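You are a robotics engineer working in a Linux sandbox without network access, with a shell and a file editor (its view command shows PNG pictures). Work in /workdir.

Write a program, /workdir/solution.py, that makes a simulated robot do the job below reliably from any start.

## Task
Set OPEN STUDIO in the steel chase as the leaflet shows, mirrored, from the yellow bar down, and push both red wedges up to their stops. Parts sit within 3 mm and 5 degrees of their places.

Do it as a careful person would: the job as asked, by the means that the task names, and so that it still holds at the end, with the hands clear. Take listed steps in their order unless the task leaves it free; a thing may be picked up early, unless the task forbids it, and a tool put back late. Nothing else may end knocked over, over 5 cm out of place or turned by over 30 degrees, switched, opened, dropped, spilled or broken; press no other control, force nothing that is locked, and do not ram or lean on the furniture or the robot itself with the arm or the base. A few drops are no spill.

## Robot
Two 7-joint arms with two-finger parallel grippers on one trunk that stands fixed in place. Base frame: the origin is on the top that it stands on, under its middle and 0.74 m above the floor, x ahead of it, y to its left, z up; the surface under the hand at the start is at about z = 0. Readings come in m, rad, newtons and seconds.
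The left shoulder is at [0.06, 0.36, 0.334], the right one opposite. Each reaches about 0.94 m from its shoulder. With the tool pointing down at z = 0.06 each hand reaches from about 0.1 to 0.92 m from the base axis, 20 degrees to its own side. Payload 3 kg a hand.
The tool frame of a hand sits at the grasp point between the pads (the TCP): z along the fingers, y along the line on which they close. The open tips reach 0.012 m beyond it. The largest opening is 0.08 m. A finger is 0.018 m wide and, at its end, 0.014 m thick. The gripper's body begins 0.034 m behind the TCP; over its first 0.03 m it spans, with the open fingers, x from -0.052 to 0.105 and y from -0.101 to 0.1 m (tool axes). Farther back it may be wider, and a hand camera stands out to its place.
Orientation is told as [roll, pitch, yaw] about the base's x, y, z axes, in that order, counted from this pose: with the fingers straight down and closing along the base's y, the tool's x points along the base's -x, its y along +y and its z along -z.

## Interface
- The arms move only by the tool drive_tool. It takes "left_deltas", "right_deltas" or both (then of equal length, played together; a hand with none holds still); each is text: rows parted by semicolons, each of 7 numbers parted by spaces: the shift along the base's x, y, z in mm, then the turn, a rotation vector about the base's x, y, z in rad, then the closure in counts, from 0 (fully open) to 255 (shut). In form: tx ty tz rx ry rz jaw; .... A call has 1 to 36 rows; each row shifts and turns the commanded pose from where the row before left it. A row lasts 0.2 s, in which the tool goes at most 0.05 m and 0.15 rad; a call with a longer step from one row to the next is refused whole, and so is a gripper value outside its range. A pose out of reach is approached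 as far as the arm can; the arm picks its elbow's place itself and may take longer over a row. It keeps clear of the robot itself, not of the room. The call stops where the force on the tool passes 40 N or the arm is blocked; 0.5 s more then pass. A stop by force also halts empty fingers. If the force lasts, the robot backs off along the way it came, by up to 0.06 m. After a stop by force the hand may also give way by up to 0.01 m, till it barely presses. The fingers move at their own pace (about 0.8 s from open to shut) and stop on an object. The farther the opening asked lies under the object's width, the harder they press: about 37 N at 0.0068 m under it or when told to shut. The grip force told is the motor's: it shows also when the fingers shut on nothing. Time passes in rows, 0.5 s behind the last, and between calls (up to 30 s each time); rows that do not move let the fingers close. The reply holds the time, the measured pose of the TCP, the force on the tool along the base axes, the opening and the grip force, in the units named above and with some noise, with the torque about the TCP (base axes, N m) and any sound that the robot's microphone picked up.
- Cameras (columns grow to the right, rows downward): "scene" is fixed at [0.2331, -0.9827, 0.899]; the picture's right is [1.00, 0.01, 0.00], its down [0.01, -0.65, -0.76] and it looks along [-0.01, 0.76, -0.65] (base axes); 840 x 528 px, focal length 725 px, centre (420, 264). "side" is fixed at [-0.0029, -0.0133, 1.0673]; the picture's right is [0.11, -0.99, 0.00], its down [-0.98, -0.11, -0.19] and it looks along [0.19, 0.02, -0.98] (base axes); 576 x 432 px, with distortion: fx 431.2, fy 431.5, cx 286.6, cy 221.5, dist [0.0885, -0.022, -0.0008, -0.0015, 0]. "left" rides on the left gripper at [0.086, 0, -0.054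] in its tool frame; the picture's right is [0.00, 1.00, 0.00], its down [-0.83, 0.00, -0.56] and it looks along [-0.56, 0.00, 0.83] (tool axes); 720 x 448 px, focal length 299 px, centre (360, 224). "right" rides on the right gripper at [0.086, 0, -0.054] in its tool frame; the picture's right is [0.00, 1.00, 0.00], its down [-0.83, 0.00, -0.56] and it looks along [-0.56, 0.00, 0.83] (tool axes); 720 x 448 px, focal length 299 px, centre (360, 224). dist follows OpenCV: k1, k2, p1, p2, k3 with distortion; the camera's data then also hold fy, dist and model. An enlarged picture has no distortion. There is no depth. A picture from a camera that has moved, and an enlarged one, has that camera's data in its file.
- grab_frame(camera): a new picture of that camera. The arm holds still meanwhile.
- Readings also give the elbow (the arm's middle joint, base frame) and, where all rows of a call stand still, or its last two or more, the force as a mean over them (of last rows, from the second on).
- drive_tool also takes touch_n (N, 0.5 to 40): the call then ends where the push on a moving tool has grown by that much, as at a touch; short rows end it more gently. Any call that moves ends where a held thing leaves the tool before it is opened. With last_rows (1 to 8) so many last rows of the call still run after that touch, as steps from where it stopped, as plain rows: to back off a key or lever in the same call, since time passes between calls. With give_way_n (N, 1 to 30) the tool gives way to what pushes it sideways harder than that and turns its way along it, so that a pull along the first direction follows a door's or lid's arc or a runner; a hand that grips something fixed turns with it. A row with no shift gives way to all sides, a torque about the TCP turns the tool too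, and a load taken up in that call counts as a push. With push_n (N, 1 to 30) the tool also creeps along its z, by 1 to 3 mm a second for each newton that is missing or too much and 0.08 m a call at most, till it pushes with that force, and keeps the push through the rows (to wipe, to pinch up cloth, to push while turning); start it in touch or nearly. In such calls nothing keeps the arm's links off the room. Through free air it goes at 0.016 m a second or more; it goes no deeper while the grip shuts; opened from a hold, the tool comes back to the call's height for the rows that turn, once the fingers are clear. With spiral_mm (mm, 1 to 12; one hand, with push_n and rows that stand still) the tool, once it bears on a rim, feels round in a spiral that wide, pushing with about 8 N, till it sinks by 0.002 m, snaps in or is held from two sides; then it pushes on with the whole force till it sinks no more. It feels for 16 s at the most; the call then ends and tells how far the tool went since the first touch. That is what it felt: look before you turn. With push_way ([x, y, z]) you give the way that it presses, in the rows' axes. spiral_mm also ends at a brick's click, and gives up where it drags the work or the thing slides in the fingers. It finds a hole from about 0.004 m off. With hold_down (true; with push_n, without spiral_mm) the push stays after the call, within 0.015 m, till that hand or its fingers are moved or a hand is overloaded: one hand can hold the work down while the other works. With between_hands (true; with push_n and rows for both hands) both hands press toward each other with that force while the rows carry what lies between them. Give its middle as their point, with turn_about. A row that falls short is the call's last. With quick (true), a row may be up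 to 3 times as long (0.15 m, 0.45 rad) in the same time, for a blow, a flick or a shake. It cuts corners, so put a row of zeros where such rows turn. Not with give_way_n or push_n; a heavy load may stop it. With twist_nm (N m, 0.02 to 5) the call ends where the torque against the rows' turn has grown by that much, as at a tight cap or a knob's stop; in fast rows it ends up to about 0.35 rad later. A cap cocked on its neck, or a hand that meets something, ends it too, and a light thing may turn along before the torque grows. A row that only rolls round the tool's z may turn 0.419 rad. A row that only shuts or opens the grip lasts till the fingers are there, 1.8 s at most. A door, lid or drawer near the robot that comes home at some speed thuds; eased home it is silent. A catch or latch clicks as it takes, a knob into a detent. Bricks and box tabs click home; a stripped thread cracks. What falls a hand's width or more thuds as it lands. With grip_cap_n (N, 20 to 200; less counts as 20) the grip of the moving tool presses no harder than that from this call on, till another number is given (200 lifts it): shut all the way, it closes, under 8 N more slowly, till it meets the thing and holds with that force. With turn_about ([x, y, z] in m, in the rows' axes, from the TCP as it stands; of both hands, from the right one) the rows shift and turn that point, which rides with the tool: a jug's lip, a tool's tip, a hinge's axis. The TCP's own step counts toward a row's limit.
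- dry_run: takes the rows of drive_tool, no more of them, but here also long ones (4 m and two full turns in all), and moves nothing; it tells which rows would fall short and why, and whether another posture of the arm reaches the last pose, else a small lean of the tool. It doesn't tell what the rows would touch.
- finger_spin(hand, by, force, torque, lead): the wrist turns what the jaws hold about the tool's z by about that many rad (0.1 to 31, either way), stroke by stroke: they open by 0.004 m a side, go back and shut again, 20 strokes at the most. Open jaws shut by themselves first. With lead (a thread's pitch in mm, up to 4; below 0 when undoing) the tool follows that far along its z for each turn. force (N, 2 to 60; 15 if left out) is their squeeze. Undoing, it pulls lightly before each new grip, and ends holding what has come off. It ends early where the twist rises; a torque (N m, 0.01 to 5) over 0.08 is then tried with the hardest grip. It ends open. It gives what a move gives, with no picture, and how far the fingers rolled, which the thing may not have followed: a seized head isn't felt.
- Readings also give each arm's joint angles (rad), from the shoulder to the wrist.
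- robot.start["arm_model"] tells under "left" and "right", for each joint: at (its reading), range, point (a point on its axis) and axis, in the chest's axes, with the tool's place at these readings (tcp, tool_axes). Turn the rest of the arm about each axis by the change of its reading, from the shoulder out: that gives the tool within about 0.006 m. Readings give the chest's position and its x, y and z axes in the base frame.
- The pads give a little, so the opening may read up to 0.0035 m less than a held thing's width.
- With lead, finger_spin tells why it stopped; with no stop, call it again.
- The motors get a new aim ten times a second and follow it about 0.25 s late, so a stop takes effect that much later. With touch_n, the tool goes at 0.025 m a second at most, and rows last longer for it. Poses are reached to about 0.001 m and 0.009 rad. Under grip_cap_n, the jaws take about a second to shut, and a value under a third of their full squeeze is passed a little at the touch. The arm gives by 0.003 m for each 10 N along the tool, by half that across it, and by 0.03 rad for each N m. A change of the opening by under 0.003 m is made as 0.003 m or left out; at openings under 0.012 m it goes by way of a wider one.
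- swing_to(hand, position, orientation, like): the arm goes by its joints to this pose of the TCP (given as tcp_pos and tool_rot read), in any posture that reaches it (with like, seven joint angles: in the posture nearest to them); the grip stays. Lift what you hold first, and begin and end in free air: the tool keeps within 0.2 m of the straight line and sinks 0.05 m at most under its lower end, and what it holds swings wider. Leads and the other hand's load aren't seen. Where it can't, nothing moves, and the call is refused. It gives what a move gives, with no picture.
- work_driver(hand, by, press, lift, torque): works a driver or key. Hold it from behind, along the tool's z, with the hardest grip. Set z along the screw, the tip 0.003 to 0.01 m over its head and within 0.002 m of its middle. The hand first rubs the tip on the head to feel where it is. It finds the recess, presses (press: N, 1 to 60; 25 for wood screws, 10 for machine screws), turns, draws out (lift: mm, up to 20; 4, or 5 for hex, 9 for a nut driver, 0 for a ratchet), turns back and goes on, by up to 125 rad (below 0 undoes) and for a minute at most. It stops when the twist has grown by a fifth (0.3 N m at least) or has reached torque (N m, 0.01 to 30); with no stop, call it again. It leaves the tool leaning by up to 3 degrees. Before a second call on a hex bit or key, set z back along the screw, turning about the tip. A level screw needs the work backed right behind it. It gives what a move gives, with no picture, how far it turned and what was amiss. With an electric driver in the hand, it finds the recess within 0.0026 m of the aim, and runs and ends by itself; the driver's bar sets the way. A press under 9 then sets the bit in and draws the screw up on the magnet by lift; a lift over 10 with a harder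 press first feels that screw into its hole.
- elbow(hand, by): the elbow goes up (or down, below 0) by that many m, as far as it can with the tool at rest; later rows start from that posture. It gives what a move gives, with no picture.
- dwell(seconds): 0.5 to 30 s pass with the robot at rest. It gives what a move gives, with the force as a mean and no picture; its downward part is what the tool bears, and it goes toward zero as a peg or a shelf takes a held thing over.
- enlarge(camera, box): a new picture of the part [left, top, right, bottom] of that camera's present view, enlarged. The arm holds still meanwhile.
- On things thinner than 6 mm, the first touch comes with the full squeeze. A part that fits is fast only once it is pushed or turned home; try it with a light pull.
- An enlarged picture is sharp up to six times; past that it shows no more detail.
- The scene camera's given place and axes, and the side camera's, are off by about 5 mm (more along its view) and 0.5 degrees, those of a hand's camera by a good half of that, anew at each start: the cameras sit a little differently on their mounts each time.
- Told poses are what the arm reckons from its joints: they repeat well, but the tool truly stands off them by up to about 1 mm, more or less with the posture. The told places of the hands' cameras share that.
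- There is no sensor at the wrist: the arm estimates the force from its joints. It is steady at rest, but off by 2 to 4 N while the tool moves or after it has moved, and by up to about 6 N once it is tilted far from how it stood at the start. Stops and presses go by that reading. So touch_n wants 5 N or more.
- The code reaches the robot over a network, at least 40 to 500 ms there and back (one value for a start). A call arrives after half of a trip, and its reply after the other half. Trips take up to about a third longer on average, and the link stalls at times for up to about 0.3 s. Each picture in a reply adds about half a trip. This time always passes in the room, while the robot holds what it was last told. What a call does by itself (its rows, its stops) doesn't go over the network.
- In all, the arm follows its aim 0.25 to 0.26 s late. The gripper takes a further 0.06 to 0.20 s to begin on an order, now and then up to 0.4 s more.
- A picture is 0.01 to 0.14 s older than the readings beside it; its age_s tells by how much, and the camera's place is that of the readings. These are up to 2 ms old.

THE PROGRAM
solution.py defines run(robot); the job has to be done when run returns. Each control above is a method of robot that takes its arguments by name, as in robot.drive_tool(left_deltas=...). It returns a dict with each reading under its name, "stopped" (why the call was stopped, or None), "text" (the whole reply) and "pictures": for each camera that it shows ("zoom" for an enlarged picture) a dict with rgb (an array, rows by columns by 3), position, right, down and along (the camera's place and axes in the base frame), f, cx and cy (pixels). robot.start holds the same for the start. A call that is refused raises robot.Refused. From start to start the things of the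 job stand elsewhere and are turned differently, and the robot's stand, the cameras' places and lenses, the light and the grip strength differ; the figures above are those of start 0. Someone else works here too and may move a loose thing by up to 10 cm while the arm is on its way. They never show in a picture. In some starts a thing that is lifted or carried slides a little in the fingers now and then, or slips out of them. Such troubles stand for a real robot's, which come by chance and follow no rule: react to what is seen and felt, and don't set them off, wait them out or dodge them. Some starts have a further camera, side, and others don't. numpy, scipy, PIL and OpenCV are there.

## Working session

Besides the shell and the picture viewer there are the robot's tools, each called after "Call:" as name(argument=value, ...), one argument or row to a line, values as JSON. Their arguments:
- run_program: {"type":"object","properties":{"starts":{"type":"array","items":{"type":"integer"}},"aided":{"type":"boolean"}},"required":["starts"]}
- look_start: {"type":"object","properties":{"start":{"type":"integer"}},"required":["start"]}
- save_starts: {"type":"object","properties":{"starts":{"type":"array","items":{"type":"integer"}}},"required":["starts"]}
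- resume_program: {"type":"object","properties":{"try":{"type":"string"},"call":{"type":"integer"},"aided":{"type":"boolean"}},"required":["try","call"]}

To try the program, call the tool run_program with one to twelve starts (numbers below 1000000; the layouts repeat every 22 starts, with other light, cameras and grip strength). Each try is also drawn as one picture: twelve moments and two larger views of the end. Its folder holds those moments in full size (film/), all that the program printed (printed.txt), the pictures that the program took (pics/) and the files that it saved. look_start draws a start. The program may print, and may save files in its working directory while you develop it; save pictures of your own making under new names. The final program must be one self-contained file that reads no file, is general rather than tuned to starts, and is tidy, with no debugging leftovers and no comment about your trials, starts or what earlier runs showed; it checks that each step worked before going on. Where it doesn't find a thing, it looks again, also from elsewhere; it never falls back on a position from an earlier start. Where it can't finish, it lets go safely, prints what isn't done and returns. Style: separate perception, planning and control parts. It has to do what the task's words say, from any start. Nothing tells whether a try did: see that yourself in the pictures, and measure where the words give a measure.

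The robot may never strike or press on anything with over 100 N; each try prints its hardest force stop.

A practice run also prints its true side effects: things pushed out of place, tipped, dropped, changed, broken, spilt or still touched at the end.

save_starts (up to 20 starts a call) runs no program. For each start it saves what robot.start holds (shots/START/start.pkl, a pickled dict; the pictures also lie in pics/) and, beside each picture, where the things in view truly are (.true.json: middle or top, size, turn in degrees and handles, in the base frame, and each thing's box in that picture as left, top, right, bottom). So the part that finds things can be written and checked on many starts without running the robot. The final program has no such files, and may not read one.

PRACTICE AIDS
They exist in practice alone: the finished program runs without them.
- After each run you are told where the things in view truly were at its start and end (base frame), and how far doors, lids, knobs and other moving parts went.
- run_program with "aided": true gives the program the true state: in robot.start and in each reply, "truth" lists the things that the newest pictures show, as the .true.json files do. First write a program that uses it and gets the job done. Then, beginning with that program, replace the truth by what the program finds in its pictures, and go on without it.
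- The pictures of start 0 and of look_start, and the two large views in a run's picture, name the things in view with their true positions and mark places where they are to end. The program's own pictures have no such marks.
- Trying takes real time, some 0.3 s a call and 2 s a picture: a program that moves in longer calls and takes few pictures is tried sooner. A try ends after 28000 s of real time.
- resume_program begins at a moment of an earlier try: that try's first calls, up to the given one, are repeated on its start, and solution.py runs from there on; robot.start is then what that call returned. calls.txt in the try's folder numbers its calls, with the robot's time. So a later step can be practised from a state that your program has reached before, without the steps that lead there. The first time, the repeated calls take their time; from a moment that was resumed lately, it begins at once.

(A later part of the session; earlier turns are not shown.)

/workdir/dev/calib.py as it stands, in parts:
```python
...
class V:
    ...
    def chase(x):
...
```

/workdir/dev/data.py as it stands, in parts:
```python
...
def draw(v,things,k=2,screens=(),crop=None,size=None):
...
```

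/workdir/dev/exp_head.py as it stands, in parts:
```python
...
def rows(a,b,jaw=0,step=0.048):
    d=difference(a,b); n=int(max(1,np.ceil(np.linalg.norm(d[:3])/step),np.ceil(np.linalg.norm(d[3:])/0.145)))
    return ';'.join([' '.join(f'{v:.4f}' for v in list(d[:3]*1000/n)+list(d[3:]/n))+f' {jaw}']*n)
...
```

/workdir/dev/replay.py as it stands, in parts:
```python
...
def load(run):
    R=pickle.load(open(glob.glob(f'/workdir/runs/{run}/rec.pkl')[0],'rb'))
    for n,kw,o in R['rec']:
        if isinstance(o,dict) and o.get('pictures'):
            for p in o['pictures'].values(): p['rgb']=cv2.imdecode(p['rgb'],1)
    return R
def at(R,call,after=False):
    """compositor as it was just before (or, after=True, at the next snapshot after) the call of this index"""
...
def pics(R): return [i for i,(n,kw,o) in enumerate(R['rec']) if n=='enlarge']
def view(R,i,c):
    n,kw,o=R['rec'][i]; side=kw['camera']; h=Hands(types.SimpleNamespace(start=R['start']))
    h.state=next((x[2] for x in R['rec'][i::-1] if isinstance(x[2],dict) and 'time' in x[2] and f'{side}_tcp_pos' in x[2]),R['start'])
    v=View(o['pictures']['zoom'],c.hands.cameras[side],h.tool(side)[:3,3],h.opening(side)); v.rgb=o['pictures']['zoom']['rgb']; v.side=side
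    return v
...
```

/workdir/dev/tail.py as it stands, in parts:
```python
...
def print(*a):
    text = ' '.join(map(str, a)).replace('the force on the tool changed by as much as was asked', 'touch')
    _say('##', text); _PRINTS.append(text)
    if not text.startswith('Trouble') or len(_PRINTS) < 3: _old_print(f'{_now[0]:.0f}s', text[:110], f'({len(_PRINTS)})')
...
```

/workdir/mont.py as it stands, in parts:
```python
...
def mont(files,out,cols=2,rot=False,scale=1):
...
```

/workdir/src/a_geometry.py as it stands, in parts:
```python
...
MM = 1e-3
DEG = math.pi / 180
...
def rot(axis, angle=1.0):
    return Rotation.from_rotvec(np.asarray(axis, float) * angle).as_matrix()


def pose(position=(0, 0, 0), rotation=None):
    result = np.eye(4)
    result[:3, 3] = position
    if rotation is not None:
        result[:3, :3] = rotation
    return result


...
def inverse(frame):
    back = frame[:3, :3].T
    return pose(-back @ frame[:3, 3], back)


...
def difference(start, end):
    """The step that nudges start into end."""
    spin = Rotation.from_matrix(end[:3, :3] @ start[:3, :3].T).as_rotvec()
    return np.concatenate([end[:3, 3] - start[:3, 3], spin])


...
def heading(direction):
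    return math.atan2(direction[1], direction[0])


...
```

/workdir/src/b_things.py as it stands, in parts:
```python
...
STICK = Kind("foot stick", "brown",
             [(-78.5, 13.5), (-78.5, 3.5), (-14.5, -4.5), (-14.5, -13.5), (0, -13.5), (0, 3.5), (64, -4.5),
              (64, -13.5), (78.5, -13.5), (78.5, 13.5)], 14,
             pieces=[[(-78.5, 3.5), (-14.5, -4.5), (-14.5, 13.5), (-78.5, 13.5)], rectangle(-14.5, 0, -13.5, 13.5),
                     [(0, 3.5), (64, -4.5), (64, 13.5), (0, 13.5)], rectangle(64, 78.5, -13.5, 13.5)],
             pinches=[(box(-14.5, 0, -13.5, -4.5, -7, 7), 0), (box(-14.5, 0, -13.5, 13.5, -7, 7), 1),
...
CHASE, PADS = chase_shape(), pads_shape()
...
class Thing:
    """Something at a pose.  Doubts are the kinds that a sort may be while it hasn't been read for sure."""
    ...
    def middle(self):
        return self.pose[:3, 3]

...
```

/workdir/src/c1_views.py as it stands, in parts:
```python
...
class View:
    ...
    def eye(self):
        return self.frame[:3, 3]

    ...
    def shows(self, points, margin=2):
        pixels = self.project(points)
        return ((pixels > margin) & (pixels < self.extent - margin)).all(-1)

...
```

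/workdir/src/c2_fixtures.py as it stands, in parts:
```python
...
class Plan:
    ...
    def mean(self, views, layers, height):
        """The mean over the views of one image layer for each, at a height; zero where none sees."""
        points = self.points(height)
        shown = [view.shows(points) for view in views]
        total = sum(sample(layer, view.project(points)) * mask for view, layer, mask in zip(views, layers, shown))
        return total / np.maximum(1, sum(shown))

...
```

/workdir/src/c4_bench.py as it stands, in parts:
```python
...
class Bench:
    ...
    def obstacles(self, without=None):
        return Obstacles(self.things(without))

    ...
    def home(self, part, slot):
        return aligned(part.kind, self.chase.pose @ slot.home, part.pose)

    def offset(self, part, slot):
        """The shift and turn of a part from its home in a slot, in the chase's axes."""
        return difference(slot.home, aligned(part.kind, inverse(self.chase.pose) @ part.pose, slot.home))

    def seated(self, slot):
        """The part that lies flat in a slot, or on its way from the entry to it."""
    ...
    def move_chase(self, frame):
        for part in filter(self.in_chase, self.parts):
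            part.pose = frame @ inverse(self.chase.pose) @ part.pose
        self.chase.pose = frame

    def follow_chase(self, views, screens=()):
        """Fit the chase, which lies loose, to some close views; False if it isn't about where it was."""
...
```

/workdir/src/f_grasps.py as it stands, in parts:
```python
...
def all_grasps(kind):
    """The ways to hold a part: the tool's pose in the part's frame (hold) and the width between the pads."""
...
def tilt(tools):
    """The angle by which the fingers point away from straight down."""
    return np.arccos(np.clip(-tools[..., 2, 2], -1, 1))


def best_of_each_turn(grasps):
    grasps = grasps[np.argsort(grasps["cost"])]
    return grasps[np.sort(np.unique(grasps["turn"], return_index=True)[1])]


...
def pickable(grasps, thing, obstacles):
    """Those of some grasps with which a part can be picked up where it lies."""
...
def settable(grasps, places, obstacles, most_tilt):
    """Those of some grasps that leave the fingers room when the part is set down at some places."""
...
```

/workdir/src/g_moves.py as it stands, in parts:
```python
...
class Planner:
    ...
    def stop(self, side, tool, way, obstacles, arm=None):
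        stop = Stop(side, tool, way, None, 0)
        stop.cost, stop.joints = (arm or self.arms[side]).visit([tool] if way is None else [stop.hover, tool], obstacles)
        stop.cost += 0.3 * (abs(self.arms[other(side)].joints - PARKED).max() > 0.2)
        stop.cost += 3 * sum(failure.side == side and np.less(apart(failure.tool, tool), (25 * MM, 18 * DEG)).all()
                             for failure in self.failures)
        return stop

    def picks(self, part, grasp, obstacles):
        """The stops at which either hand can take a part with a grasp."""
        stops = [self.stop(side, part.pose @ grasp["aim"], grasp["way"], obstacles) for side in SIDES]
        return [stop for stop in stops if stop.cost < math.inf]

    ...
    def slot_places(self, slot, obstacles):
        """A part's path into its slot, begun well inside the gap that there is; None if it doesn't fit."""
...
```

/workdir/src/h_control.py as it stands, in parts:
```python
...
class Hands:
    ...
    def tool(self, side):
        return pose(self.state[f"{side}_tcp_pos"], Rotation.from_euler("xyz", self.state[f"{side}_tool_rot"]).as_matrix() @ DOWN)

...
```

Call:
run_program(
  starts=[44,47,28,31],
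  aided=true,
)

```text
start 44: the program ran to its end; ended at 520 s after 343 calls; force stops 0; side effects: none; picture: runs/017_start44/film.png
truly, at the start (base frame, m): spacing block middle [0.409, -0.148, 0.021], turned -80.0 degrees; letter o sort middle [0.437, 0.163, 0.024], turned 94.0 degrees; letter p sort middle [0.473, 0.356, 0.02], turned 129.0 degrees; letter e sort middle [0.123, 0.172, 0.012], turned -171.0 degrees; letter n sort middle [0.379, 0.439, 0.018], turned -120.0 degrees; spacing block middle [0.397, -0.068, 0.021], turned -115.0 degrees; letter s sort middle [0.43, 0.051, 0.024], turned -4.0 degrees; letter t sort middle [0.153, 0.269, 0.014], turned 157.0 degrees; letter u sort middle [0.351, 0.197, 0.024], turned -169.0 degrees; letter d sort middle [0.433, 0.273, 0.024], turned 156.0 degrees; letter i sort middle [0.143, 0.012, 0.012], turned 50.0 degrees; letter o sort middle [0.36, 0.316, 0.024], turned 115.0 degrees; reglet strip middle [0.139, -0.231, 0.008], turned 71.0 degrees; stepped foot stick middle [0.272, -0.18, 0.019], turned -90.0 degrees; quoin wedge middle [0.386, -0.242, 0.023], turned 145.0 degrees; quoin wedge middle [0.323, -0.321, 0.017], turned 72.0 degrees
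truly, at the end (base frame, m): spacing block middle [0.346, 0.127, 0.025], turned -90.0 degrees; letter o sort middle [0.346, 0.018, 0.028], turned 90.0 degrees; letter p sort middle [0.346, 0.047, 0.028], turned -90.0 degrees; letter e sort middle [0.346, 0.072, 0.028], turned -90.0 degrees; letter n sort middle [0.346, 0.1, 0.028], turned 90.0 degrees; spacing block middle [0.346, -0.008, 0.025], turned -90.0 degrees; letter s sort middle [0.286, -0.005, 0.028], turned 90.0 degrees; letter t sort middle [0.153, 0.269, 0.014], turned 157.0 degrees; letter u sort middle [0.351, 0.197, 0.024], turned -169.0 degrees; letter d sort middle [0.433, 0.273, 0.024], turned 156.0 degrees; letter i sort middle [0.143, 0.012, 0.012], turned 50.0 degrees; letter o sort middle [0.36, 0.316, 0.024], turned 115.0 degrees; reglet strip middle [0.316, 0.06, 0.024], turned 90.0 degrees; stepped foot stick middle [0.272, -0.18, 0.019], turned -90.0 degrees; quoin wedge middle [0.386, -0.242, 0.023], turned 145.0 degrees; quoin wedge middle [0.323, -0.321, 0.016], turned 72.0 degrees
517s Giving up: not everything was found. (1)
520s Not in place: T, U, D, I, O, foot stick, wedge, wedge. (2)

start 47: the program ran to its end; ended at 1713 s after 981 calls; force stops 0; side effects: none; picture: runs/017_start47/film.png
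truly, at the start (base frame, m): spacing block middle [0.325, -0.341, 0.021], turned -159.0 degrees; letter o sort middle [0.307, 0.058, 0.024], turned -91.0 degrees; letter p sort middle [0.493, 0.157, 0.013], turned -120.0 degrees; letter e sort middle [0.142, 0.208, 0.012], turned -89.0 degrees; letter n sort middle [0.316, 0.237, 0.019], turned -140.0 degrees; spacing block middle [0.449, -0.214, 0.021], turned -70.0 degrees; letter s sort middle [0.389, -0.003, 0.024], turned -93.0 degrees; letter t sort middle [0.148, 0.016, 0.012], turned 21.0 degrees; letter u sort middle [0.307, -0.003, 0.024], turned -86.0 degrees; letter d sort middle [0.473, -0.023, 0.02], turned 74.0 degrees; letter i sort middle [0.214, 0.081, 0.024], turned 91.0 degrees; letter o sort middle [0.397, 0.098, 0.024], turned 173.0 degrees; reglet strip middle [0.192, -0.276, 0.02], turned 174.0 degrees; stepped foot stick middle [0.272, -0.38, 0.019], turned -90.0 degrees; quoin wedge middle [0.34, -0.405, 0.023], turned -37.0 degrees; quoin wedge middle [0.359, -0.49, 0.023], turned 15.0 degrees
truly, at the end (base frame, m): spacing block middle [0.346, -0.208, 0.025], turned -90.0 degrees; letter o sort middle [0.346, -0.182, 0.028], turned -90.0 degrees; letter p sort middle [0.346, -0.153, 0.028], turned -90.0 degrees; letter e sort middle [0.346, -0.128, 0.028], turned -90.0 degrees; letter n sort middle [0.346, -0.1, 0.028], turned 90.0 degrees; spacing block middle [0.346, -0.073, 0.025], turned -90.0 degrees; letter s sort middle [0.286, -0.205, 0.028], turned 90.0 degrees; letter t sort middle [0.286, -0.178, 0.028], turned -90.0 degrees; letter u sort middle [0.285, -0.15, 0.028], turned -90.0 degrees; letter d sort middle [0.286, -0.12, 0.028], turned -90.0 degrees; letter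 i sort middle [0.286, -0.099, 0.028], turned 90.0 degrees; letter o sort middle [0.286, -0.078, 0.028], turned 90.0 degrees; reglet strip middle [0.316, -0.14, 0.024], turned 90.0 degrees; stepped foot stick middle [0.3, -0.001, 0.019], turned -179.0 degrees; quoin wedge middle [0.341, -0.405, 0.023], turned -37.0 degrees; quoin wedge middle [0.359, -0.49, 0.023], turned 15.0 degrees
179s Trouble: the P wasn't gripped as planned; trying again. (1)
281s Trouble: the right hand was stopped: stopped in row 19 (right hand): the held thing left the tool; trying agai (2)
1709s Giving up: dev time limit. (11)
1713s Not in place: foot stick, wedge, wedge. (12)

start 28: the program ran to its end; ended at 889 s after 554 calls; force stops 0; side effects: none; picture: runs/017_start28/film.png
truly, at the start (base frame, m): spacing block middle [0.323, -0.135, 0.021], turned -3.0 degrees; letter o sort middle [0.399, 0.26, 0.024], turned 79.0 degrees; letter p sort middle [0.287, 0.408, 0.024], turned 168.0 degrees; letter e sort middle [0.155, 0.234, 0.012], turned -10.0 degrees; letter n sort middle [0.451, 0.376, 0.024], turned -22.0 degrees; spacing block middle [0.427, -0.08, 0.021], turned 131.0 degrees; letter s sort middle [0.474, 0.11, 0.019], turned 87.0 degrees; letter t sort middle [0.16, 0.16, 0.012], turned -8.0 degrees; letter u sort middle [0.473, 0.182, 0.02], turned 80.0 degrees; letter d sort middle [0.321, 0.189, 0.024], turned 111.0 degrees; letter i sort middle [0.147, 0.032, 0.012], turned 58.0 degrees; letter o sort middle [0.319, 0.337, 0.024], turned 47.0 degrees; reglet strip middle [0.131, -0.096, 0.008], turned 105.0 degrees; stepped foot stick middle [0.272, -0.18, 0.019], turned -90.0 degrees; quoin wedge middle [0.471, -0.218, 0.018],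 turned -52.0 degrees; quoin wedge middle [0.432, -0.328, 0.014], turned -24.0 degrees
truly, at the end (base frame, m): spacing block middle [0.346, 0.127, 0.025], turned 90.0 degrees; letter o sort middle [0.346, 0.018, 0.028], turned 90.0 degrees; letter p sort middle [0.346, 0.046, 0.028], turned -90.0 degrees; letter e sort middle [0.346, 0.071, 0.028], turned -90.0 degrees; letter n sort middle [0.346, 0.099, 0.028], turned -90.0 degrees; spacing block middle [0.346, -0.009, 0.025], turned -90.0 degrees; letter s sort middle [0.286, -0.005, 0.028], turned -90.0 degrees; letter t sort middle [0.286, 0.022, 0.028], turned -90.0 degrees; letter u sort middle [0.286, 0.05, 0.028], turned -90.0 degrees; letter d sort middle [0.286, 0.08, 0.028], turned -90.0 degrees; letter i sort middle [0.286, 0.101, 0.028], turned -90.0 degrees; letter o sort middle [0.286, 0.122, 0.028], turned 90.0 degrees; reglet strip middle [0.316, 0.059, 0.024], turned 90.0 degrees; stepped foot stick middle [0.248, 0.059, 0.023], turned -90.0 degrees; quoin wedge middle [0.234, 0.013, 0.027], turned -90.0 degrees; quoin wedge middle [0.234, 0.091, 0.027], turned -90.0 degrees
107s Trouble: the right hand was stopped: stopped in row 5 (right hand): the held thing left the tool; trying again (1)
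889s OPEN STUDIO is set and both wedges are at their stops. (2)

start 31: the program ran to its end; ended at 1030 s after 588 calls; force stops 0; side effects: none; picture: runs/017_start31/film.png
truly, at the start (base frame, m): spacing block middle [0.418, -0.151, 0.021], turned -110.0 degrees; letter o sort middle [0.47, 0.047, 0.02], turned -26.0 degrees; letter p sort middle [0.427, 0.312, 0.024], turned -92.0 degrees; letter e sort middle [0.126, 0.194, 0.012], turned -153.0 degrees; letter n sort middle [0.313, 0.44, 0.019], turned -158.0 degrees; spacing block middle [0.483, -0.061, 0.011], turned 78.0 degrees; letter s sort middle [0.472, 0.207, 0.02], turned 135.0 degrees; letter t sort middle [0.23, 0.252, 0.024], turned 85.0 degrees; letter u sort middle [0.303, -0.117, 0.024], turned 82.0 degrees; letter d sort middle [0.359, 0.206, 0.024], turned -86.0 degrees; letter i sort middle [0.155, 0.014, 0.006], turned -146.0 degrees; letter o sort middle [0.307, 0.319, 0.024], turned -87.0 degrees; reglet strip middle [0.159, -0.16, 0.008], turned 81.0 degrees; stepped foot stick middle [0.277, -0.31, 0.016], turned 170.0 degrees; quoin wedge middle [0.351, -0.231, 0.023], turned 62.0 degrees; quoin wedge middle [0.425, -0.312, 0.018], turned 157.0 degrees
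truly, at the end (base frame, m): spacing block middle [0.346, -0.009, 0.025], turned -90.0 degrees; letter o sort middle [0.286, 0.123, 0.028], turned -90.0 degrees; letter p sort middle [0.346, 0.046, 0.028], turned -90.0 degrees; letter e sort middle [0.346, 0.071, 0.028], turned -90.0 degrees; letter n sort middle [0.346, 0.099, 0.028], turned 90.0 degrees; spacing block middle [0.346, 0.127, 0.025], turned 90.0 degrees; letter s sort middle [0.286, -0.006, 0.028], turned 90.0 degrees; letter t sort middle [0.286, 0.022, 0.028], turned -90.0 degrees; letter u sort middle [0.286, 0.05, 0.028], turned -90.0 degrees; letter d sort middle [0.286, 0.079, 0.028], turned -90.0 degrees; letter i sort middle [0.286, 0.101, 0.028], turned -90.0 degrees; letter o sort middle [0.346, 0.018, 0.028], turned -90.0 degrees; reglet strip middle [0.316, 0.059, 0.024], turned 90.0 degrees; stepped foot stick middle [0.248, 0.059, 0.023], turned -90.0 degrees; quoin wedge middle [0.234, 0.092, 0.027], turned -90.0 degrees; quoin wedge middle [0.234, 0.013, 0.027], turned -90.0 degrees
852s Trouble: the foot stick wasn't gripped as planned; trying again. (1)
1030s OPEN STUDIO is set and both wedges are at their stops. (2)
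```

```bash
cd /workdir; cat /tmp/plan0.txt; tail -32 runs/017_start44/trace.txt | cut -c1-200
```

```text
0 15s/2 reg:detr3.8t40/33 T:layr3.6t30/53v1 foo:setl3.8t0/0v1 wed:layl1.7t29/40 wed:layl3.3t20/56v1v1
1 40s/12 E:detr3.5t20/20 T:setl3.5t20/0 I:!NONE foo:detr3.2t20/20 foo:layl4.5t50/33 foo:layl4.6t20/56v1 wed:detr2.1t19/0
2 9s/2 I:detl3.6t40/40 wed:setr4.4t22/0
3 19s/3 P:detl1.9t10/10 P:layl2.5t50/33 E:detr3.7t30/30v1v1 spa:setl3.7t0/0v1 foo:detl2.8t10/10v1 wed:detr2.7t30/30 wed:detl2.4t20/20
4 16s/3 E:detr4.6t20/20v1 reg:detr4.7t45/43 foo:setl3.7t0/0v1 wed:detl2.6t10/10
5 9s/2 S:detl2.9t16/20 foo:setl3.6t0/0v1
6 12s/2 P:detr2.8t20/20 S:detl2.2t20/0 foo:setl3.9t0/0v1 wed:layr3.2t50/33v1v1
7 13s/3 P:detl3.0t30/30 P:layr4.4t20/56v1v1 T:detl3.3t48/30 I:!NONE foo:setl3.9t0/0v1
8 17s/3 O:detl3.3t30/30 N:detl2.5t10/10v1 N:layl2.0t50/33 reg:setl3.7t10/10v1 T:detl5.5t60/53
9 19s/6 spa:layr4.1t50/26 reg:setl4.0t10/10v1 S:setl4.0t15/20v1 I:detr3.1t10/10 I:layr4.7t20/56 foo:detr3.8t38/30 foo:setr3.6t0/0
10 18s/3 spa:detr2.9t19/20v1 T:detr6.1t30/30v1v1 T:layr2.4t50/33v1 foo:setl3.6t0/0v1 wed:detr3.6t32/50
11 19s/2 spa:detl2.2t20/20 T:detl4.2t50/50 U:detr2.4t20/20 U:layr2.3t30/53v1 U:setr4.5t10/10!NOROUTE!NOROUTE wed:layr2.8t30/53
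12 10s/3 T:setr4.1t20/20v1v1 I:detl3.7t50/50
13 7s/1 foo:setl4.0t0/0v1
14 10s/2 N:setl3.6t16/0 spa:layl3.8t30/46v1v1 T:detr3.7t20/20v1 I:setr3.6t10/10v1 foo:setl4.2t0/0v1 wed:setr3.6t0/0
15 14s/2 T:detl3.2t40/40 I:layr3.2t22/53v1 wed:setl3.8t0/0v1
16 40s/12 N:setl3.7t10/10 spa:setr3.8t15/20v1 T:detl4.0t40/40 U:detr1.9t0/0 U:layr2.2t30/53 D:setl3.9t10/10 I:setr4.2t20/20v1v1
17 85s/17 spa:detr2.4t18/0 P:detl2.2t10/10 P:layr3.0t50/33 E:detr3.6t24/30v1 T:detl3.0t40/40 foo:setl4.2t0/0v1 wed:layl2.6t40/36 wed:layl2.6t50/33v1v1
18 68s/11 reg:detl4.2t10/3v1 reg:rell3.6t0/45  NOPARK  S:detr2.2t0/0 S:layr2.6t30/53 T:layl4.2t40/36 D:detr2.7t17/30 I:detl7.2t60/53 wed:detr2.5t37/0
19 22s/4 spa:detl2.4t9/20 T:detr3.4t20/20v1 foo:detr3.3t30/30 foo:setl3.5t0/0v1
20 30s/9 S:detl3.2t13/10 T:detl4.5t50/50 wed:detr2.7t14/40 wed:layr2.0t50/33v1 wed:layl2.9t50/33
21 28s/5 E:detl3.9t51/50 N:detl3.3t20/20 S:detr2.0t0/0 T:setr3.8t20/20v1 I:detl5.3t50/50 O:detr2.1t10/10 O:layl2.9t50/33 foo:setr3.8t0/0 wed:layr2.8t20/56
   320 c201      -> [-1.1 -0.2] 0.2 chase [295.1 58.8 15.5]
   320 c201 PICK spacing block [409 -148 20] right set cost 2.4 tilt 0/0 w50 [0.0 0.0 -11.8]
   323 c204    refit spa e0.94 f1.00 l0.00 lean 0 [0.1 0.7 -0.2] | true spacing  [0 0 -1] t0
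   332 c209    picked 49.0
   334 c211    in hand [-0.1 -0.1 -0.2][0.1 0.2 -0.0] 0.93
   347 c218   push spa y [-1.1 -20.8] 0.2
   359 c228      -> [-1.6 -0.1] -0.1 chase [295.2 59.2 15.4]
   359 c228 PICK reglet [138 -231 8] right lay cost 4.0 tilt 40/33 w10 [1.8 0.0 -10.7]
   364 c231    refit reg e0.99 f0.99 l0.00 lean 0 [0.6 0.1 0.1] | true reglet s [-0 -0 -0] t0
   373 c236    picked 9.5
   374 c238    in hand [-2.5 -0.4 6.3][0.9 -11.3 -1.0] 0.98
   383 c243    refit reg e0.99 f0.98 l0.00 lean 0 [0.8 2.8 -0.0] | true reglet s [-0 -0 -1] t0
   383 c243 PICK reglet [361 -157 19] right set cost 1.4 tilt 0/0 w10 [-0.0 0.0 -8.5]
   387 c246    refit reg e0.98 f0.97 l0.00 lean 0 [0.2 0.2 0.0] | true reglet s [-0 -0 -1] t0
   395 c251    picked 9.1
   397 c253    in hand [0.1 0.1 -0.1][0.0 0.2 0.1] 0.94
   405 c258   push reg y [-1.3 -21.2] -0.1
   416 c268      -> [-1.3 -0.2] 0.0 chase [295.2 59.7 15.3]
   416 c268 PICK S [430 51 23] right set cost 1.0 tilt 0/0 w50 [0.0 0.0 4.9]
   421 c271    refit S e0.86 f0.99 l0.72 lean 0 [0.5 -0.3 -0.3] | true letter s [0 -0 -1] t0
   429 c276    picked 49.4
   432 c278    in hand [0.1 0.4 -1.0][-0.1 0.1 0.1] 0.81
   438 c280    STOP drive_tool stopped in row 17 (right hand): touch of 17
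   441 c284   push S y [-0.7 -20.7] -0.1
   453 c294      -> [-1.0 0.3] -0.2 chase [295.2 59.7 15.5]
   472 c309 SEARCH wed wed L U H L D O I foo spa O P E N spa reg S [-0.7 -1.9 4.3 -0.8 -2.6 -0.0] [2.3 -2.6 3.6 0.9 1.3 -0.5]
   488 c319 SEARCH wed wed L U H L D O I foo spa O P E N spa reg S [-0.7 -1.9 4.3 -0.8 -2.6 -0.0] [2.3 -2.6 3.6 0.9 1.3 -0.5]
   499 c332 SEARCH wed wed L U H L D O I foo spa O P E N spa reg S [-0.7 -1.9 4.3 -0.8 -2.6 -0.0] [2.3 -2.6 3.6 0.9 1.3 -0.5]
   517 c342 SEARCH wed wed L U H L D O I foo spa O P E N spa reg S [-0.7 -1.9 4.3 -0.8 -2.6 -0.0] [2.3 -2.6 3.6 0.9 1.3 -0.5]
   517 c342 ## Giving up: not everything was found.
   520 c343 ## Not in place: T, U, D, I, O, foot stick, wedge, wedge.
   520 c343 END sp[0.5 -0.1]-0.0 O[-0.1 0.1]0.1 P[0.0 -0.2]0.1 E[-0.3 0.2]0.2 N[-0.6 0.3]-0.1 sp[-1.4 -0.7]-0.3 re[-1.2 -0.4]0.1 S[-0.2 -0.2]0.4 chase [294.8 59.8 15.4]
```

```bash
cd /workdir && grep -n "##" runs/017_start47/trace.txt | cut -c1-170; sed -n '/PICK P/,/picked/p' runs/017_start47/trace.txt | head -30 | cut -c1-170
```

```text
20:   179 c94  ## Trouble: the P wasn't gripped as planned; trying again.
37:   281 c146 ## Trouble: the right hand was stopped: stopped in row 19 (right hand): the held thing left the tool; trying again.
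54:   376 c197 ## Trouble: the right hand was stopped: stopped in row 5 (right hand): the held thing left the tool; trying again.
103:   642 c362 ## Trouble: the spacing block sits badly in the hand; trying again.
149:   910 c539 ## Trouble: the spacing block in the chase isn't where it was; trying again.
152:   932 c554 ## Trouble: the spacing block in the chase isn't where it was; trying again.
180:  1056 c636 ## Trouble: the left hand stopped 32 mm and 8 degrees short; trying again.
184:  1088 c649 ## Trouble: the left hand stopped 25 mm and 1 degrees short; trying again.
194:  1147 c676 ## Trouble: the left hand stopped 33 mm and 8 degrees short; trying again.
206:  1224 c713 ## Trouble: the reglet in the chase isn't where it was; trying again.
302:  1709 c980 ## Giving up: dev time limit.
303:  1713 c981 ## Not in place: foot stick, wedge, wedge.
   155 c81  PICK P [493 156 13] right lay cost 7.1 tilt 50/50 w50 [18.3 0.0 -3.4]
   169 c88     refit P e0.78 f0.98 l0.95 lean 0 [0.4 0.9 0.1] | true letter p [0 -0 0] t90
   179 c94  ## Trouble: the P wasn't gripped as planned; trying again.
   195 c105 LOOKED missing: [] [] 
   195 c105 PICK P [493 157 13] left lay cost 8.8 tilt 50/50 w50 [18.3 0.0 3.5]
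   203 c107    refit P e0.77 f0.84 l0.94 lean 0 [0.2 0.4 0.0] | true letter p [0 -0 0] t90
   213 c112    picked 50.6
   226 c120 PICK P [360 -300 24] left lay cost 4.3 tilt 0/0 w23 [6.9 0.0 0.0]
   233 c123    refit P e0.69 f0.97 l0.84 lean 0 [0.0 0.2 -0.0] | true letter p [-0 0 -1] t90
   242 c128    picked 22.9
   250 c135 PICK P [360 -300 24] right lay cost 4.5 tilt 50/33 w50 [5.9 0.0 7.7]
   267 c139    refit P e0.73 f0.96 l0.96 lean 0 [0.4 -0.6 0.0] | true letter p [-0 -1 -1] t90
   276 c144    picked 49.3
   326 c172 PICK P [403 -242 24] left lay cost 8.8 tilt 20/20 w23 [6.7 22.3 0.0]
   338 c176    refit P e0.64 f0.96 l0.96 lean 0 [0.0 1.1 -0.1] | true letter p [-1 1 -1] t90
   347 c181    picked 22.9
   356 c188 PICK P [379 -281 24] right lay cost 2.9 tilt 30/53 w50 [6.5 0.0 7.0]
   367 c192    refit P e0.86 f0.97 l0.87 lean 0 [-0.1 -0.3 0.0] | true letter p [-1 0 -1] t90
   376 c197    STOP drive_tool stopped in row 5 (right hand): the held thing left the tool of 5
   376 c197 ## Trouble: the right hand was stopped: stopped in row 5 (right hand): the held thing left the tool; trying again.
   387 c204 LOOKED missing: ['P'] [('P', '[383 -284 24]', '[0.4 -0.9 -0.0]')] 
   387 c204 inspect P [383 -284 24] [0.4 -0.9 -0.0]
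   393 c209    refit P e0.72 f0.94 l0.39 lean 0 [0.2 0.6 -0.0] | true letter p [-0 1 -1] t90
   393 c209    -> P [383 -283 24] [0.4 -0.9 -0.0] True
   393 c209 PICK P [383 -283 24] right lay cost 2.2 tilt 50/33 w50 [10.0 0.0 7.7]
   398 c211    refit P e0.73 f0.99 l0.95 lean 0 [-0.2 -0.4 -0.0] | true letter p [-0 0 -1] t90
   406 c216    picked 49.3
   422 c224 PICK P [380 -279 22] left set cost 1.7 tilt 0/0 w50 [-4.1 0.0 4.9]
   432 c229    refit P e0.88 f0.81 l0.76 lean 0 [1.0 -1.5 -0.1] | true letter p [0 0 -2] t0
   441 c234    picked 49.3
```

```bash
cd /workdir && head -16 runs/017_start44/trace.txt | cut -c1-170; sed -n 15,40p runs/017_start47/trace.txt | cut -c1-150 | head -0; sed -n 95,112p runs/017_start47/trace.txt | cut -c1-170;  sed -n 138,156p runs/017_start47/trace.txt | cut -c1-190
```

```text
    30 c22  SEARCH wed wed P? E P U H L D N O O S I foo spa spa reg [-0.7 -1.9 4.3 -0.8 -2.6 -0.0] [2.3 -2.6 3.6 0.9 1.3 -0.5]
    30 c22  inspect P [154 269 13] [1.0 -0.1 -0.0]
    67 c27     refit L e0.68 f0.99 l0.48 lean 5 [2.4 0.3 2.2] | true letter t [4 0 1] t90
    67 c27     -> L [157 269 15] [1.0 -0.1 0.1] True
    67 c27  inspect L [224 319 23] [0.0 -0.0 1.0]
    75 c32     refit L e0.68 f0.91 l0.84 lean 0 [0.7 0.2 -0.1] | true letter t [72 51 9] t90
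    75 c32     -> L [225 320 23] [-0.0 0.0 1.0] True
    84 c40  SEARCH wed wed L E P U H L D N O O S I foo spa spa reg [-0.7 -1.9 4.3 -0.8 -2.6 -0.0] [2.3 -2.6 3.6 0.9 1.3 -0.5]
    84 c40  PICK spacing block [397 -68 20] left set cost 1.2 tilt 0/0 w50 [3.6 0.0 -8.7]
    89 c42     refit spa e0.91 f0.97 l0.00 lean 0 [0.1 0.5 -0.2] | true spacing  [0 0 -1] t0
    97 c47     picked 49.4
    99 c49     in hand [-0.4 -0.1 -0.1][-0.1 -0.8 0.1] 0.92
   108 c55    push spa y [0.4 -21.0] -0.2
   120 c65       -> [0.1 -0.2] -0.0 chase [294.7 60.7 15.3]
   120 c65  PICK O [437 163 23] left set cost 0.8 tilt 0/0 w50 [-0.0 0.0 4.9]
   125 c68     refit O e0.81 f0.87 l0.68 lean 0 [-0.3 -0.3 -0.4] | true letter o [-0 -0 -1] t0
   609 c340    refit spa e0.94 f0.98 l0.00 lean 0 [-0.3 0.2 -0.3] | true spacing  [-1 0 -2] t0
   617 c345    picked 21.1
   619 c347    in hand [-0.7 -0.2 -0.3][0.0 0.1 -0.2] 0.95
   626 c352    refit spa e0.94 f0.99 l0.00 lean 0 [-0.2 0.2 0.0] | true spacing  [-0 1 -2] t0
   626 c352 PICK spacing block [340 -280 19] left set cost 1.7 tilt 0/0 w50 [-0.0 0.0 11.8]
   631 c355    refit spa e0.91 f0.95 l0.00 lean 0 [0.0 -0.4 -0.0] | true spacing  [-0 0 -2] t0
   640 c360    picked 49.1
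   642 c362    in hand [1.3 0.2 0.9][0.0 -0.6 -0.1] 0.85
   642 c362 ## Trouble: the spacing block sits badly in the hand; trying again.
   645 c364    in hand [-0.4 -0.1 0.5][-0.0 0.3 -0.1] 0.90
   653 c369    refit spa e0.89 f0.98 l0.00 lean 0 [0.4 -0.6 -0.0] | true spacing  [1 0 -2] t0
   660 c374 LOOKED missing: [] [] 
   660 c374 PICK spacing block [340 -283 19] left set cost 2.3 tilt 0/0 w50 [-0.0 0.0 11.8]
   664 c376    refit spa e0.90 f0.98 l0.00 lean 0 [0.2 0.7 -0.1] | true spacing  [0 -0 -2] t0
   672 c381    picked 49.1
   674 c383    in hand [0.1 -0.2 -0.1][-0.2 -0.2 0.1] 0.80
   687 c390   push spa y [-0.8 -20.8] 0.2
   700 c400      -> [-1.6 -0.4] 0.3 chase [295.4 -140.6 14.9]
   846 c497    refit U e0.85 f0.84 l0.76 lean 0 [-0.2 -1.0 -0.5] | true letter u [-0 -1 -2] t0
   855 c502    picked 49.3
   856 c504    in hand [0.4 -0.3 -0.7][0.1 -0.2 -0.1] 0.75
   866 c510   push U y [0.2 -20.0] -0.6
   878 c520      -> [-0.1 -0.7] 0.2 chase [295.1 -139.6 15.3]
   878 c520 PICK D [453 -12 24] left set cost 2.0 tilt 10/10 w30 [0.0 -20.9 4.9]
   883 c523    refit D e0.80 f0.97 l0.80 lean 0 [-0.5 0.7 -2.0] | true letter d [-0 0 -2] t0
   891 c528    picked 29.5
   896 c530    in hand [-0.0 -0.4 -0.5][-0.0 0.3 -0.0] 0.83
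   903 c533    STOP drive_tool stopped in row 3 (left hand): touch of 3
   905 c536   push D y [-0.9 -21.1] -0.3
   910 c539 ## Trouble: the spacing block in the chase isn't where it was; trying again.
   917 c544 LOOKED missing: [] [] 
   917 c544   push D y [-0.6 -20.5] -1.4
   932 c554 ## Trouble: the spacing block in the chase isn't where it was; trying again.
   938 c559 LOOKED missing: [] [] 
   938 c559 PICK I [214 83 23] left set cost 2.4 tilt 0/0 w50 [7.1 0.0 4.9]
   943 c561    refit I e0.86 f0.89 l0.37 lean 0 [0.4 -2.2 -0.3] | true letter i [0 -1 -2] t0
   943 c561    REPLAN 79.6
```

```bash
cd /workdir && sed -n 174,302p runs/017_start47/trace.txt | grep -v "refit\|in hand\|picked" | cut -c1-140
```

```text
  1050 c633 PICK foot stick [280 -381 18] left set cost 3.8 tilt 0/0 w14 [-7.2 -15.0 10.6]
  1052 c635 REFUSED swing_to it found no way there; nothing moved
  1056 c636 ## Trouble: the left hand stopped 32 mm and 8 degrees short; trying again.
  1070 c645 LOOKED missing: [] [] 
  1070 c645 PICK foot stick [280 -381 18] left lay cost 6.0 tilt 0/0 w27 [-4.6 0.0 10.6]
  1082 c648 REFUSED swing_to it found no way there; nothing moved
  1088 c649 ## Trouble: the left hand stopped 25 mm and 1 degrees short; trying again.
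  1099 c655 LOOKED missing: [] [] 
  1099 c655 PICK foot stick [280 -381 18] left lay cost 6.1 tilt 20/20 w27 [-8.2 0.0 13.1]
  1111 c658 REFUSED swing_to it found no way there; nothing moved
  1135 c673 PICK foot stick [280 -381 18] left set cost 6.8 tilt 0/0 w14 [-7.2 -15.0 10.6]
  1143 c675 REFUSED swing_to it found no way there; nothing moved
  1147 c676 ## Trouble: the left hand stopped 33 mm and 8 degrees short; trying again.
  1161 c684 LOOKED missing: [] [] 
  1161 c684 PICK foot stick [280 -381 18] left lay cost 8.6 tilt 20/20 w27 [-8.2 0.0 13.1]
  1171 c687 REFUSED swing_to it found no way there; nothing moved
  1196 c702 PICK foot stick [280 -381 18] right set cost 9.6 tilt 0/0 w14 [-7.2 -15.0 10.6]
  1224 c713 ## Trouble: the reglet in the chase isn't where it was; trying again.
  1224 c714 REFUSED swing_to it found no way there; nothing moved
  1246 c726 LOOKED missing: [] [] 
  1246 c726 PICK foot stick [301 0 18] right lay cost 9.9 tilt 10/10 w27 [-7.7 0.0 13.2]
  1273 c740 PICK foot stick [301 -1 18] right lay cost 12.2 tilt 10/10 w27 [-7.7 0.0 13.2]
  1300 c755 PICK foot stick [301 -1 18] right lay cost 14.7 tilt 10/10 w27 [-7.7 0.0 13.2]
  1324 c767    STOP drive_tool stopped in row 16 (right hand): touch of 16
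  1328 c770 PICK foot stick [300 -1 18] right lay cost 17.2 tilt 10/10 w27 [-7.7 0.0 13.2]
  1354 c785 PICK foot stick [300 -1 18] right lay cost 19.7 tilt 10/10 w27 [-7.7 0.0 13.2]
  1379 c797    STOP drive_tool stopped in row 16 (right hand): touch of 16
  1382 c800 PICK foot stick [301 -1 18] right lay cost 22.2 tilt 10/10 w27 [-7.7 0.0 13.2]
  1408 c815 PICK foot stick [300 -1 18] right lay cost 24.7 tilt 10/10 w27 [-7.7 0.0 13.2]
  1435 c830 PICK foot stick [299 -1 18] right lay cost 27.2 tilt 10/10 w27 [-7.7 0.0 13.2]
  1463 c845 PICK foot stick [300 -0 18] right lay cost 29.7 tilt 10/10 w27 [-7.7 0.0 13.2]
  1488 c857    STOP drive_tool stopped in row 16 (right hand): touch of 16
  1491 c860 PICK foot stick [300 -1 18] right lay cost 32.2 tilt 10/10 w27 [-7.7 0.0 13.2]
  1518 c875 PICK foot stick [301 -0 18] right lay cost 34.7 tilt 10/10 w27 [-7.7 0.0 13.2]
  1545 c890 PICK foot stick [300 -1 18] right lay cost 37.2 tilt 10/10 w27 [-7.7 0.0 13.2]
  1572 c905 PICK foot stick [301 -1 18] right lay cost 39.7 tilt 10/10 w27 [-7.7 0.0 13.2]
  1600 c920 PICK foot stick [300 -0 18] right lay cost 42.2 tilt 10/10 w27 [-7.7 0.0 13.2]
  1624 c932    STOP drive_tool stopped in row 16 (right hand): touch of 16
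  1626 c935 PICK foot stick [300 -0 18] right lay cost 44.7 tilt 10/10 w27 [-7.7 0.0 13.2]
  1653 c950 PICK foot stick [300 -1 18] right lay cost 47.2 tilt 10/10 w27 [-7.7 0.0 13.2]
  1678 c962    STOP drive_tool stopped in row 16 (right hand): touch of 16
  1681 c965 PICK foot stick [300 -0 18] right lay cost 49.7 tilt 10/10 w27 [-7.7 0.0 13.2]
  1706 c977    STOP drive_tool stopped in row 16 (right hand): touch of 16
  1709 c980 ## Giving up: dev time limit.
```

```bash
cd /workdir && sed -n 194,212p runs/017_start47/trace.txt | cut -c1-200; tail -1 runs/017_start47/trace.txt; cat > /tmp/a.py <<'E'
import sys; sys.path.insert(0,'/workdir/dev')
from replay import *
R=load('017_start47')
for call in (633,740):
    c=at(R,call); b=c.bench; P=c.planner; slot=c.slots[13]; part=next(p for p in b.parts if p.kind is STICK); ob=b.obstacles(part)
    print(call,'places',P.slot_places(slot,ob) is not None, part.pose[:3,:3].round(2).tolist())
    places=P.slot_places(slot,ob)
    if places:
        g=all_grasps(STICK); g=g[tilt(part.pose@g['hold'])<72*DEG]; g=settable(g,places,ob,22*DEG); print(len(g))
        for gr in best_of_each_turn(pickable(g,part,ob))[:8]:
            print((gr['hold'][:3,3]*1000).round(1),gr['hold'][:3,0].round(1),round(gr['cost'],1),[(p.side[0],round(p.cost,1),round(P.stop(p.side,places[0]@gr['hold'],Z,ob,p.arm).cost,1)) for p in P.picks(part,gr,ob)])
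E
OMP_NUM_THREADS=1 python3 /tmp/a.py; python3 dev/replay.py 017_start47 538 553 712 725
```

```text
  1147 c676 ## Trouble: the left hand stopped 33 mm and 8 degrees short; trying again.
  1161 c684 LOOKED missing: [] [] 
  1161 c684 PICK foot stick [280 -381 18] left lay cost 8.6 tilt 20/20 w27 [-8.2 0.0 13.1]
  1171 c687 REFUSED swing_to it found no way there; nothing moved
  1178 c690    refit foo e0.93 f0.57 l0.00 lean 0 [0.5 0.4 -0.1] | true stepped  [0 0 -1] t0
  1187 c695    picked 26.0
  1188 c697    in hand [-0.0 0.3 -0.4][0.2 -0.2 0.1] 0.90
  1196 c702    refit foo e0.95 f0.58 l0.00 lean 0 [-0.4 0.2 0.0] | true stepped  [-0 0 -1] t0
  1196 c702 PICK foot stick [280 -381 18] right set cost 9.6 tilt 0/0 w14 [-7.2 -15.0 10.6]
  1213 c706    refit foo e0.93 f0.59 l0.00 lean 0 [0.1 -0.8 0.0] | true stepped  [-0 -1 -1] t0
  1222 c711    picked 13.4
  1224 c713    in hand [0.3 0.1 -1.0][-0.1 0.1 -0.1] 0.96
  1224 c713 ## Trouble: the reglet in the chase isn't where it was; trying again.
  1224 c714 REFUSED swing_to it found no way there; nothing moved
  1230 c716    in hand [0.2 -0.0 -0.2][0.1 -0.0 0.1] 0.97
  1238 c721    refit foo e0.90 f0.61 l0.00 lean 0 [-0.3 0.5 0.1] | true stepped  [-1 -0 -1] t0
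  1246 c726 LOOKED missing: [] [] 
  1246 c726 PICK foot stick [301 0 18] right lay cost 9.9 tilt 10/10 w27 [-7.7 0.0 13.2]
  1256 c728    refit foo e0.95 f0.50 l0.00 lean 0 [0.4 -0.1 -0.2] | true stepped  [-0 -0 -1] t0
  1713 c981 END sp[0.4 0.4]0.1 O[-0.1 0.2]0.1 P[-0.0 0.1]0.1 E[-0.1 0.1]0.2 N[-0.5 0.1]0.2 sp[-0.8 -0.0]0.1 re[-0.5 -0.1]0.0 S[0.2 -0.2]0.6 T[-0.0 -0.4]0.1 U[-0.1 -1.4]-0.2 D[-0.2 -0.7]-0.2 I[-0.5 -0.2]0.0 O[-0.6 -0.4]0.2 chase [295.1 -140.3 15.2]
633 places True [[-0.01, 1.0, -0.0], [-1.0, -0.01, 0.0], [0.0, 0.0, 1.0]]
104
[ -7.2 -15.   10.6] [ 0.  1. -0.] 2.6 [('l', np.float64(0.7), np.float64(0.5)), ('r', np.float64(4.3), np.float64(2.7))]
740 places True [[-1.0, 0.01, -0.0], [-0.01, -1.0, 0.0], [-0.0, 0.0, 1.0]]
100
```

View /workdir/pics/a.png

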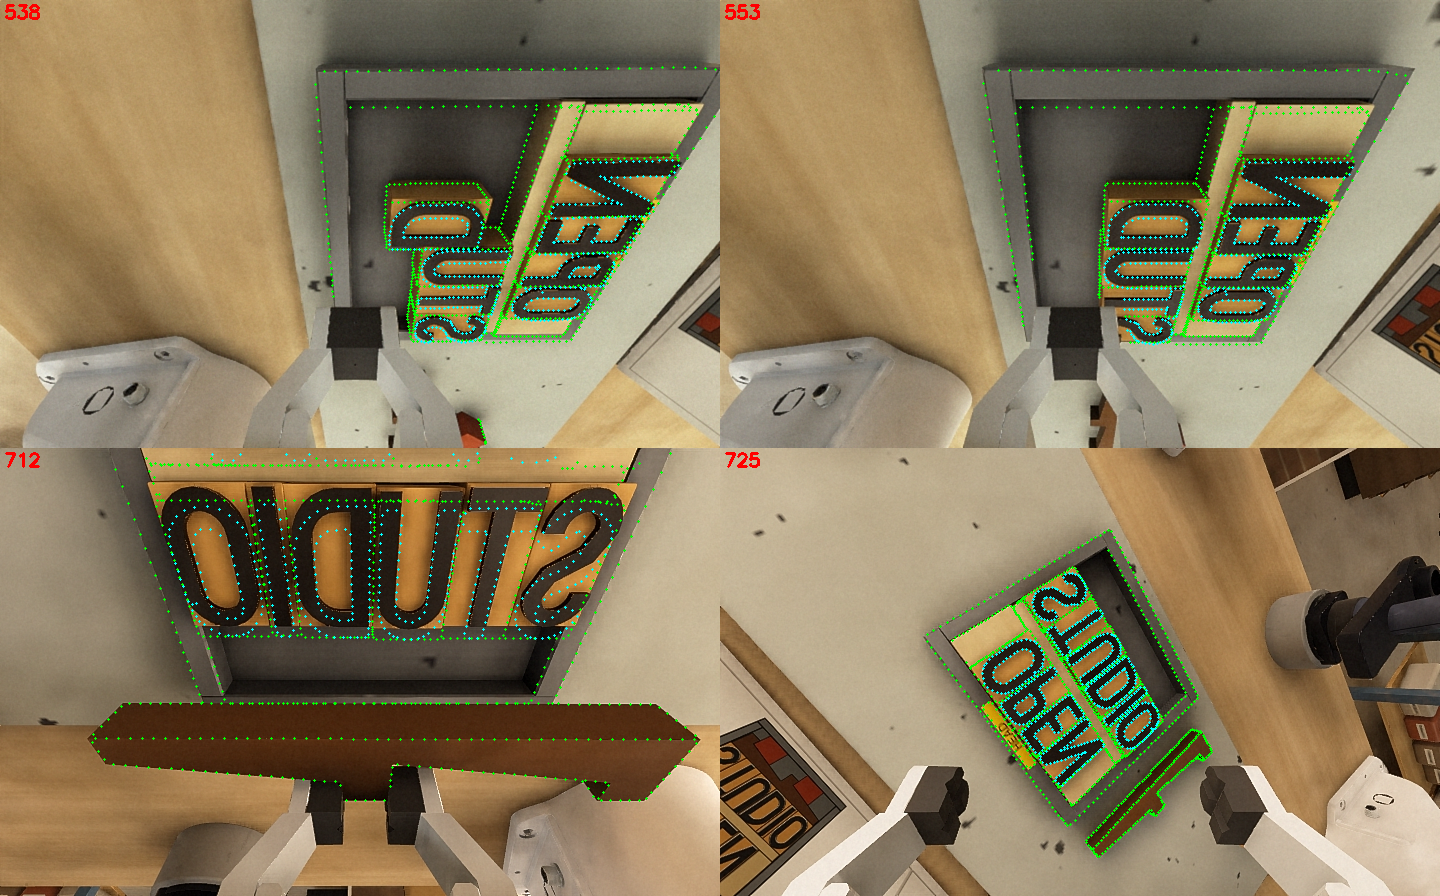

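```bash
cd /workdir && cat > dev/t_chase.py <<'E'
import sys; sys.path.insert(0,'/workdir/dev')
from replay import *
def one(run):
    R=load(run); rows=[]
    P=pics(R)[12:]; S=[at(R,i,True).bench.chase.pose for i in P[:-1]]; ref=pose(np.median([s[:3,3] for s in S],0),rot(Z,np.median([heading(s[:,0]) for s in S])))
    for i in P[:-1]:
        c=at(R,i); v=view(R,i,c); b=c.bench
        if math.dist(v.eye[:2],b.chase.middle[:2])>0.17 or v.eye[2]>0.2 or not v.shows(b.chase.middle,20) or v.focal>310: continue
        scr=[]
        if c.load: scr=[Thing(c.load.part.kind,v.tool@(at(R,i,True).load or c.load).part.pose)]
        b.move_chase(ref)
        for s,p in zip(c.slots,c.seated()):
            if p and abs(b.offset(p,s)[:2]).max()<3.5*MM: p.pose=b.home(p,s)
        ok=b.follow_chase([v],scr); d=difference(ref,inverse(ref)@ref@b.chase.pose)
        rows.append((i,v.side=='left',ok,*(d[:3]*1000),d[5]/DEG))
    return np.array(rows,float)
if __name__=='__main__':
    import multiprocessing as mp
    with mp.Pool(2) as p: A=p.map(one,sys.argv[1:])
    for run,r in zip(sys.argv[1:],A):
        for s in (1,0):
            q=r[r[:,1]==s]
            if len(q): print(run[9:],'rl'[s],len(q),'fail',int((q[:,2]==0).sum()),'mean',q[:,3:].mean(0).round(2),'sd',q[:,3:].std(0).round(2),'out',[(int(x[0]),*x[3:6].round(1).tolist()) for x in q if abs(x[3:5]).max()>1.2][:5])
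E
time OMP_NUM_THREADS=1 python3 dev/t_chase.py 017_start44 017_start47 017_start28 017_start31
```

```text
44 l 12 fail 0 mean [-0.12  0.64 -0.22  0.01] sd [0.13 0.45 0.18 0.05] out [(54, -0.2, 1.3, -0.3)]
44 r 26 fail 0 mean [ 0.16 -0.04 -0.19 -0.05] sd [0.19 0.37 0.16 0.05] out []
47 l 54 fail 0 mean [ 0.02  0.39 -0.14 -0.01] sd [0.47 0.66 0.32 0.08] out [(175, -0.0, 2.1, 0.3), (346, -1.7, 1.0, 0.7), (351, -1.5, 0.6, 0.6), (415, 0.5, 1.2, -0.3), (456, 0.1, 1.7, -0.2)]
47 r 59 fail 0 mean [ 0.14 -0.37  0.2  -0.12] sd [0.72 0.29 0.15 0.12] out [(712, -5.1, 0.1, -0.0)]
28 l 20 fail 0 mean [-0.26 -0.01 -0.23 -0.13] sd [0.41 0.58 0.2  0.07] out []
28 r 52 fail 0 mean [ 0.04 -0.05  0.05  0.02] sd [0.3  0.42 0.25 0.05] out []
31 l 2 fail 0 mean [ 0.11  0.87 -0.1  -0.1 ] sd [0.05 0.1  0.12 0.01] out []
31 r 69 fail 0 mean [-0.09  0.1   0.    0.02] sd [0.37 0.39 0.23 0.08] out [(506, -1.5, 0.2, -0.2)]
real	0m6.541s
user	0m9.280s
sys	0m0.861s
```

```bash
cd /workdir && cat > /tmp/a.py <<'E'
import sys; sys.path.insert(0,'/workdir/dev')
from replay import *
ims=[]
for run,i in (('017_start47',456),('017_start47',175),('017_start31',506),('017_start28',None)):
    R=load(run); P=pics(R)[12:]; S=[at(R,j,True).bench.chase.pose for j in P[:-1]]; ref=pose(np.median([s[:3,3] for s in S],0),rot(Z,np.median([heading(s[:,0]) for s in S])))
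    if i is None: continue
    c=at(R,i); v=view(R,i,c); ims.append(draw(v,[Thing(CHASE,ref)],1.4,screens=c.bench.parts))
mont(ims[:2],'/workdir/pics/a.png',1)
E
OMP_NUM_THREADS=1 python3 /tmp/a.py
```

```text
(no output)
```

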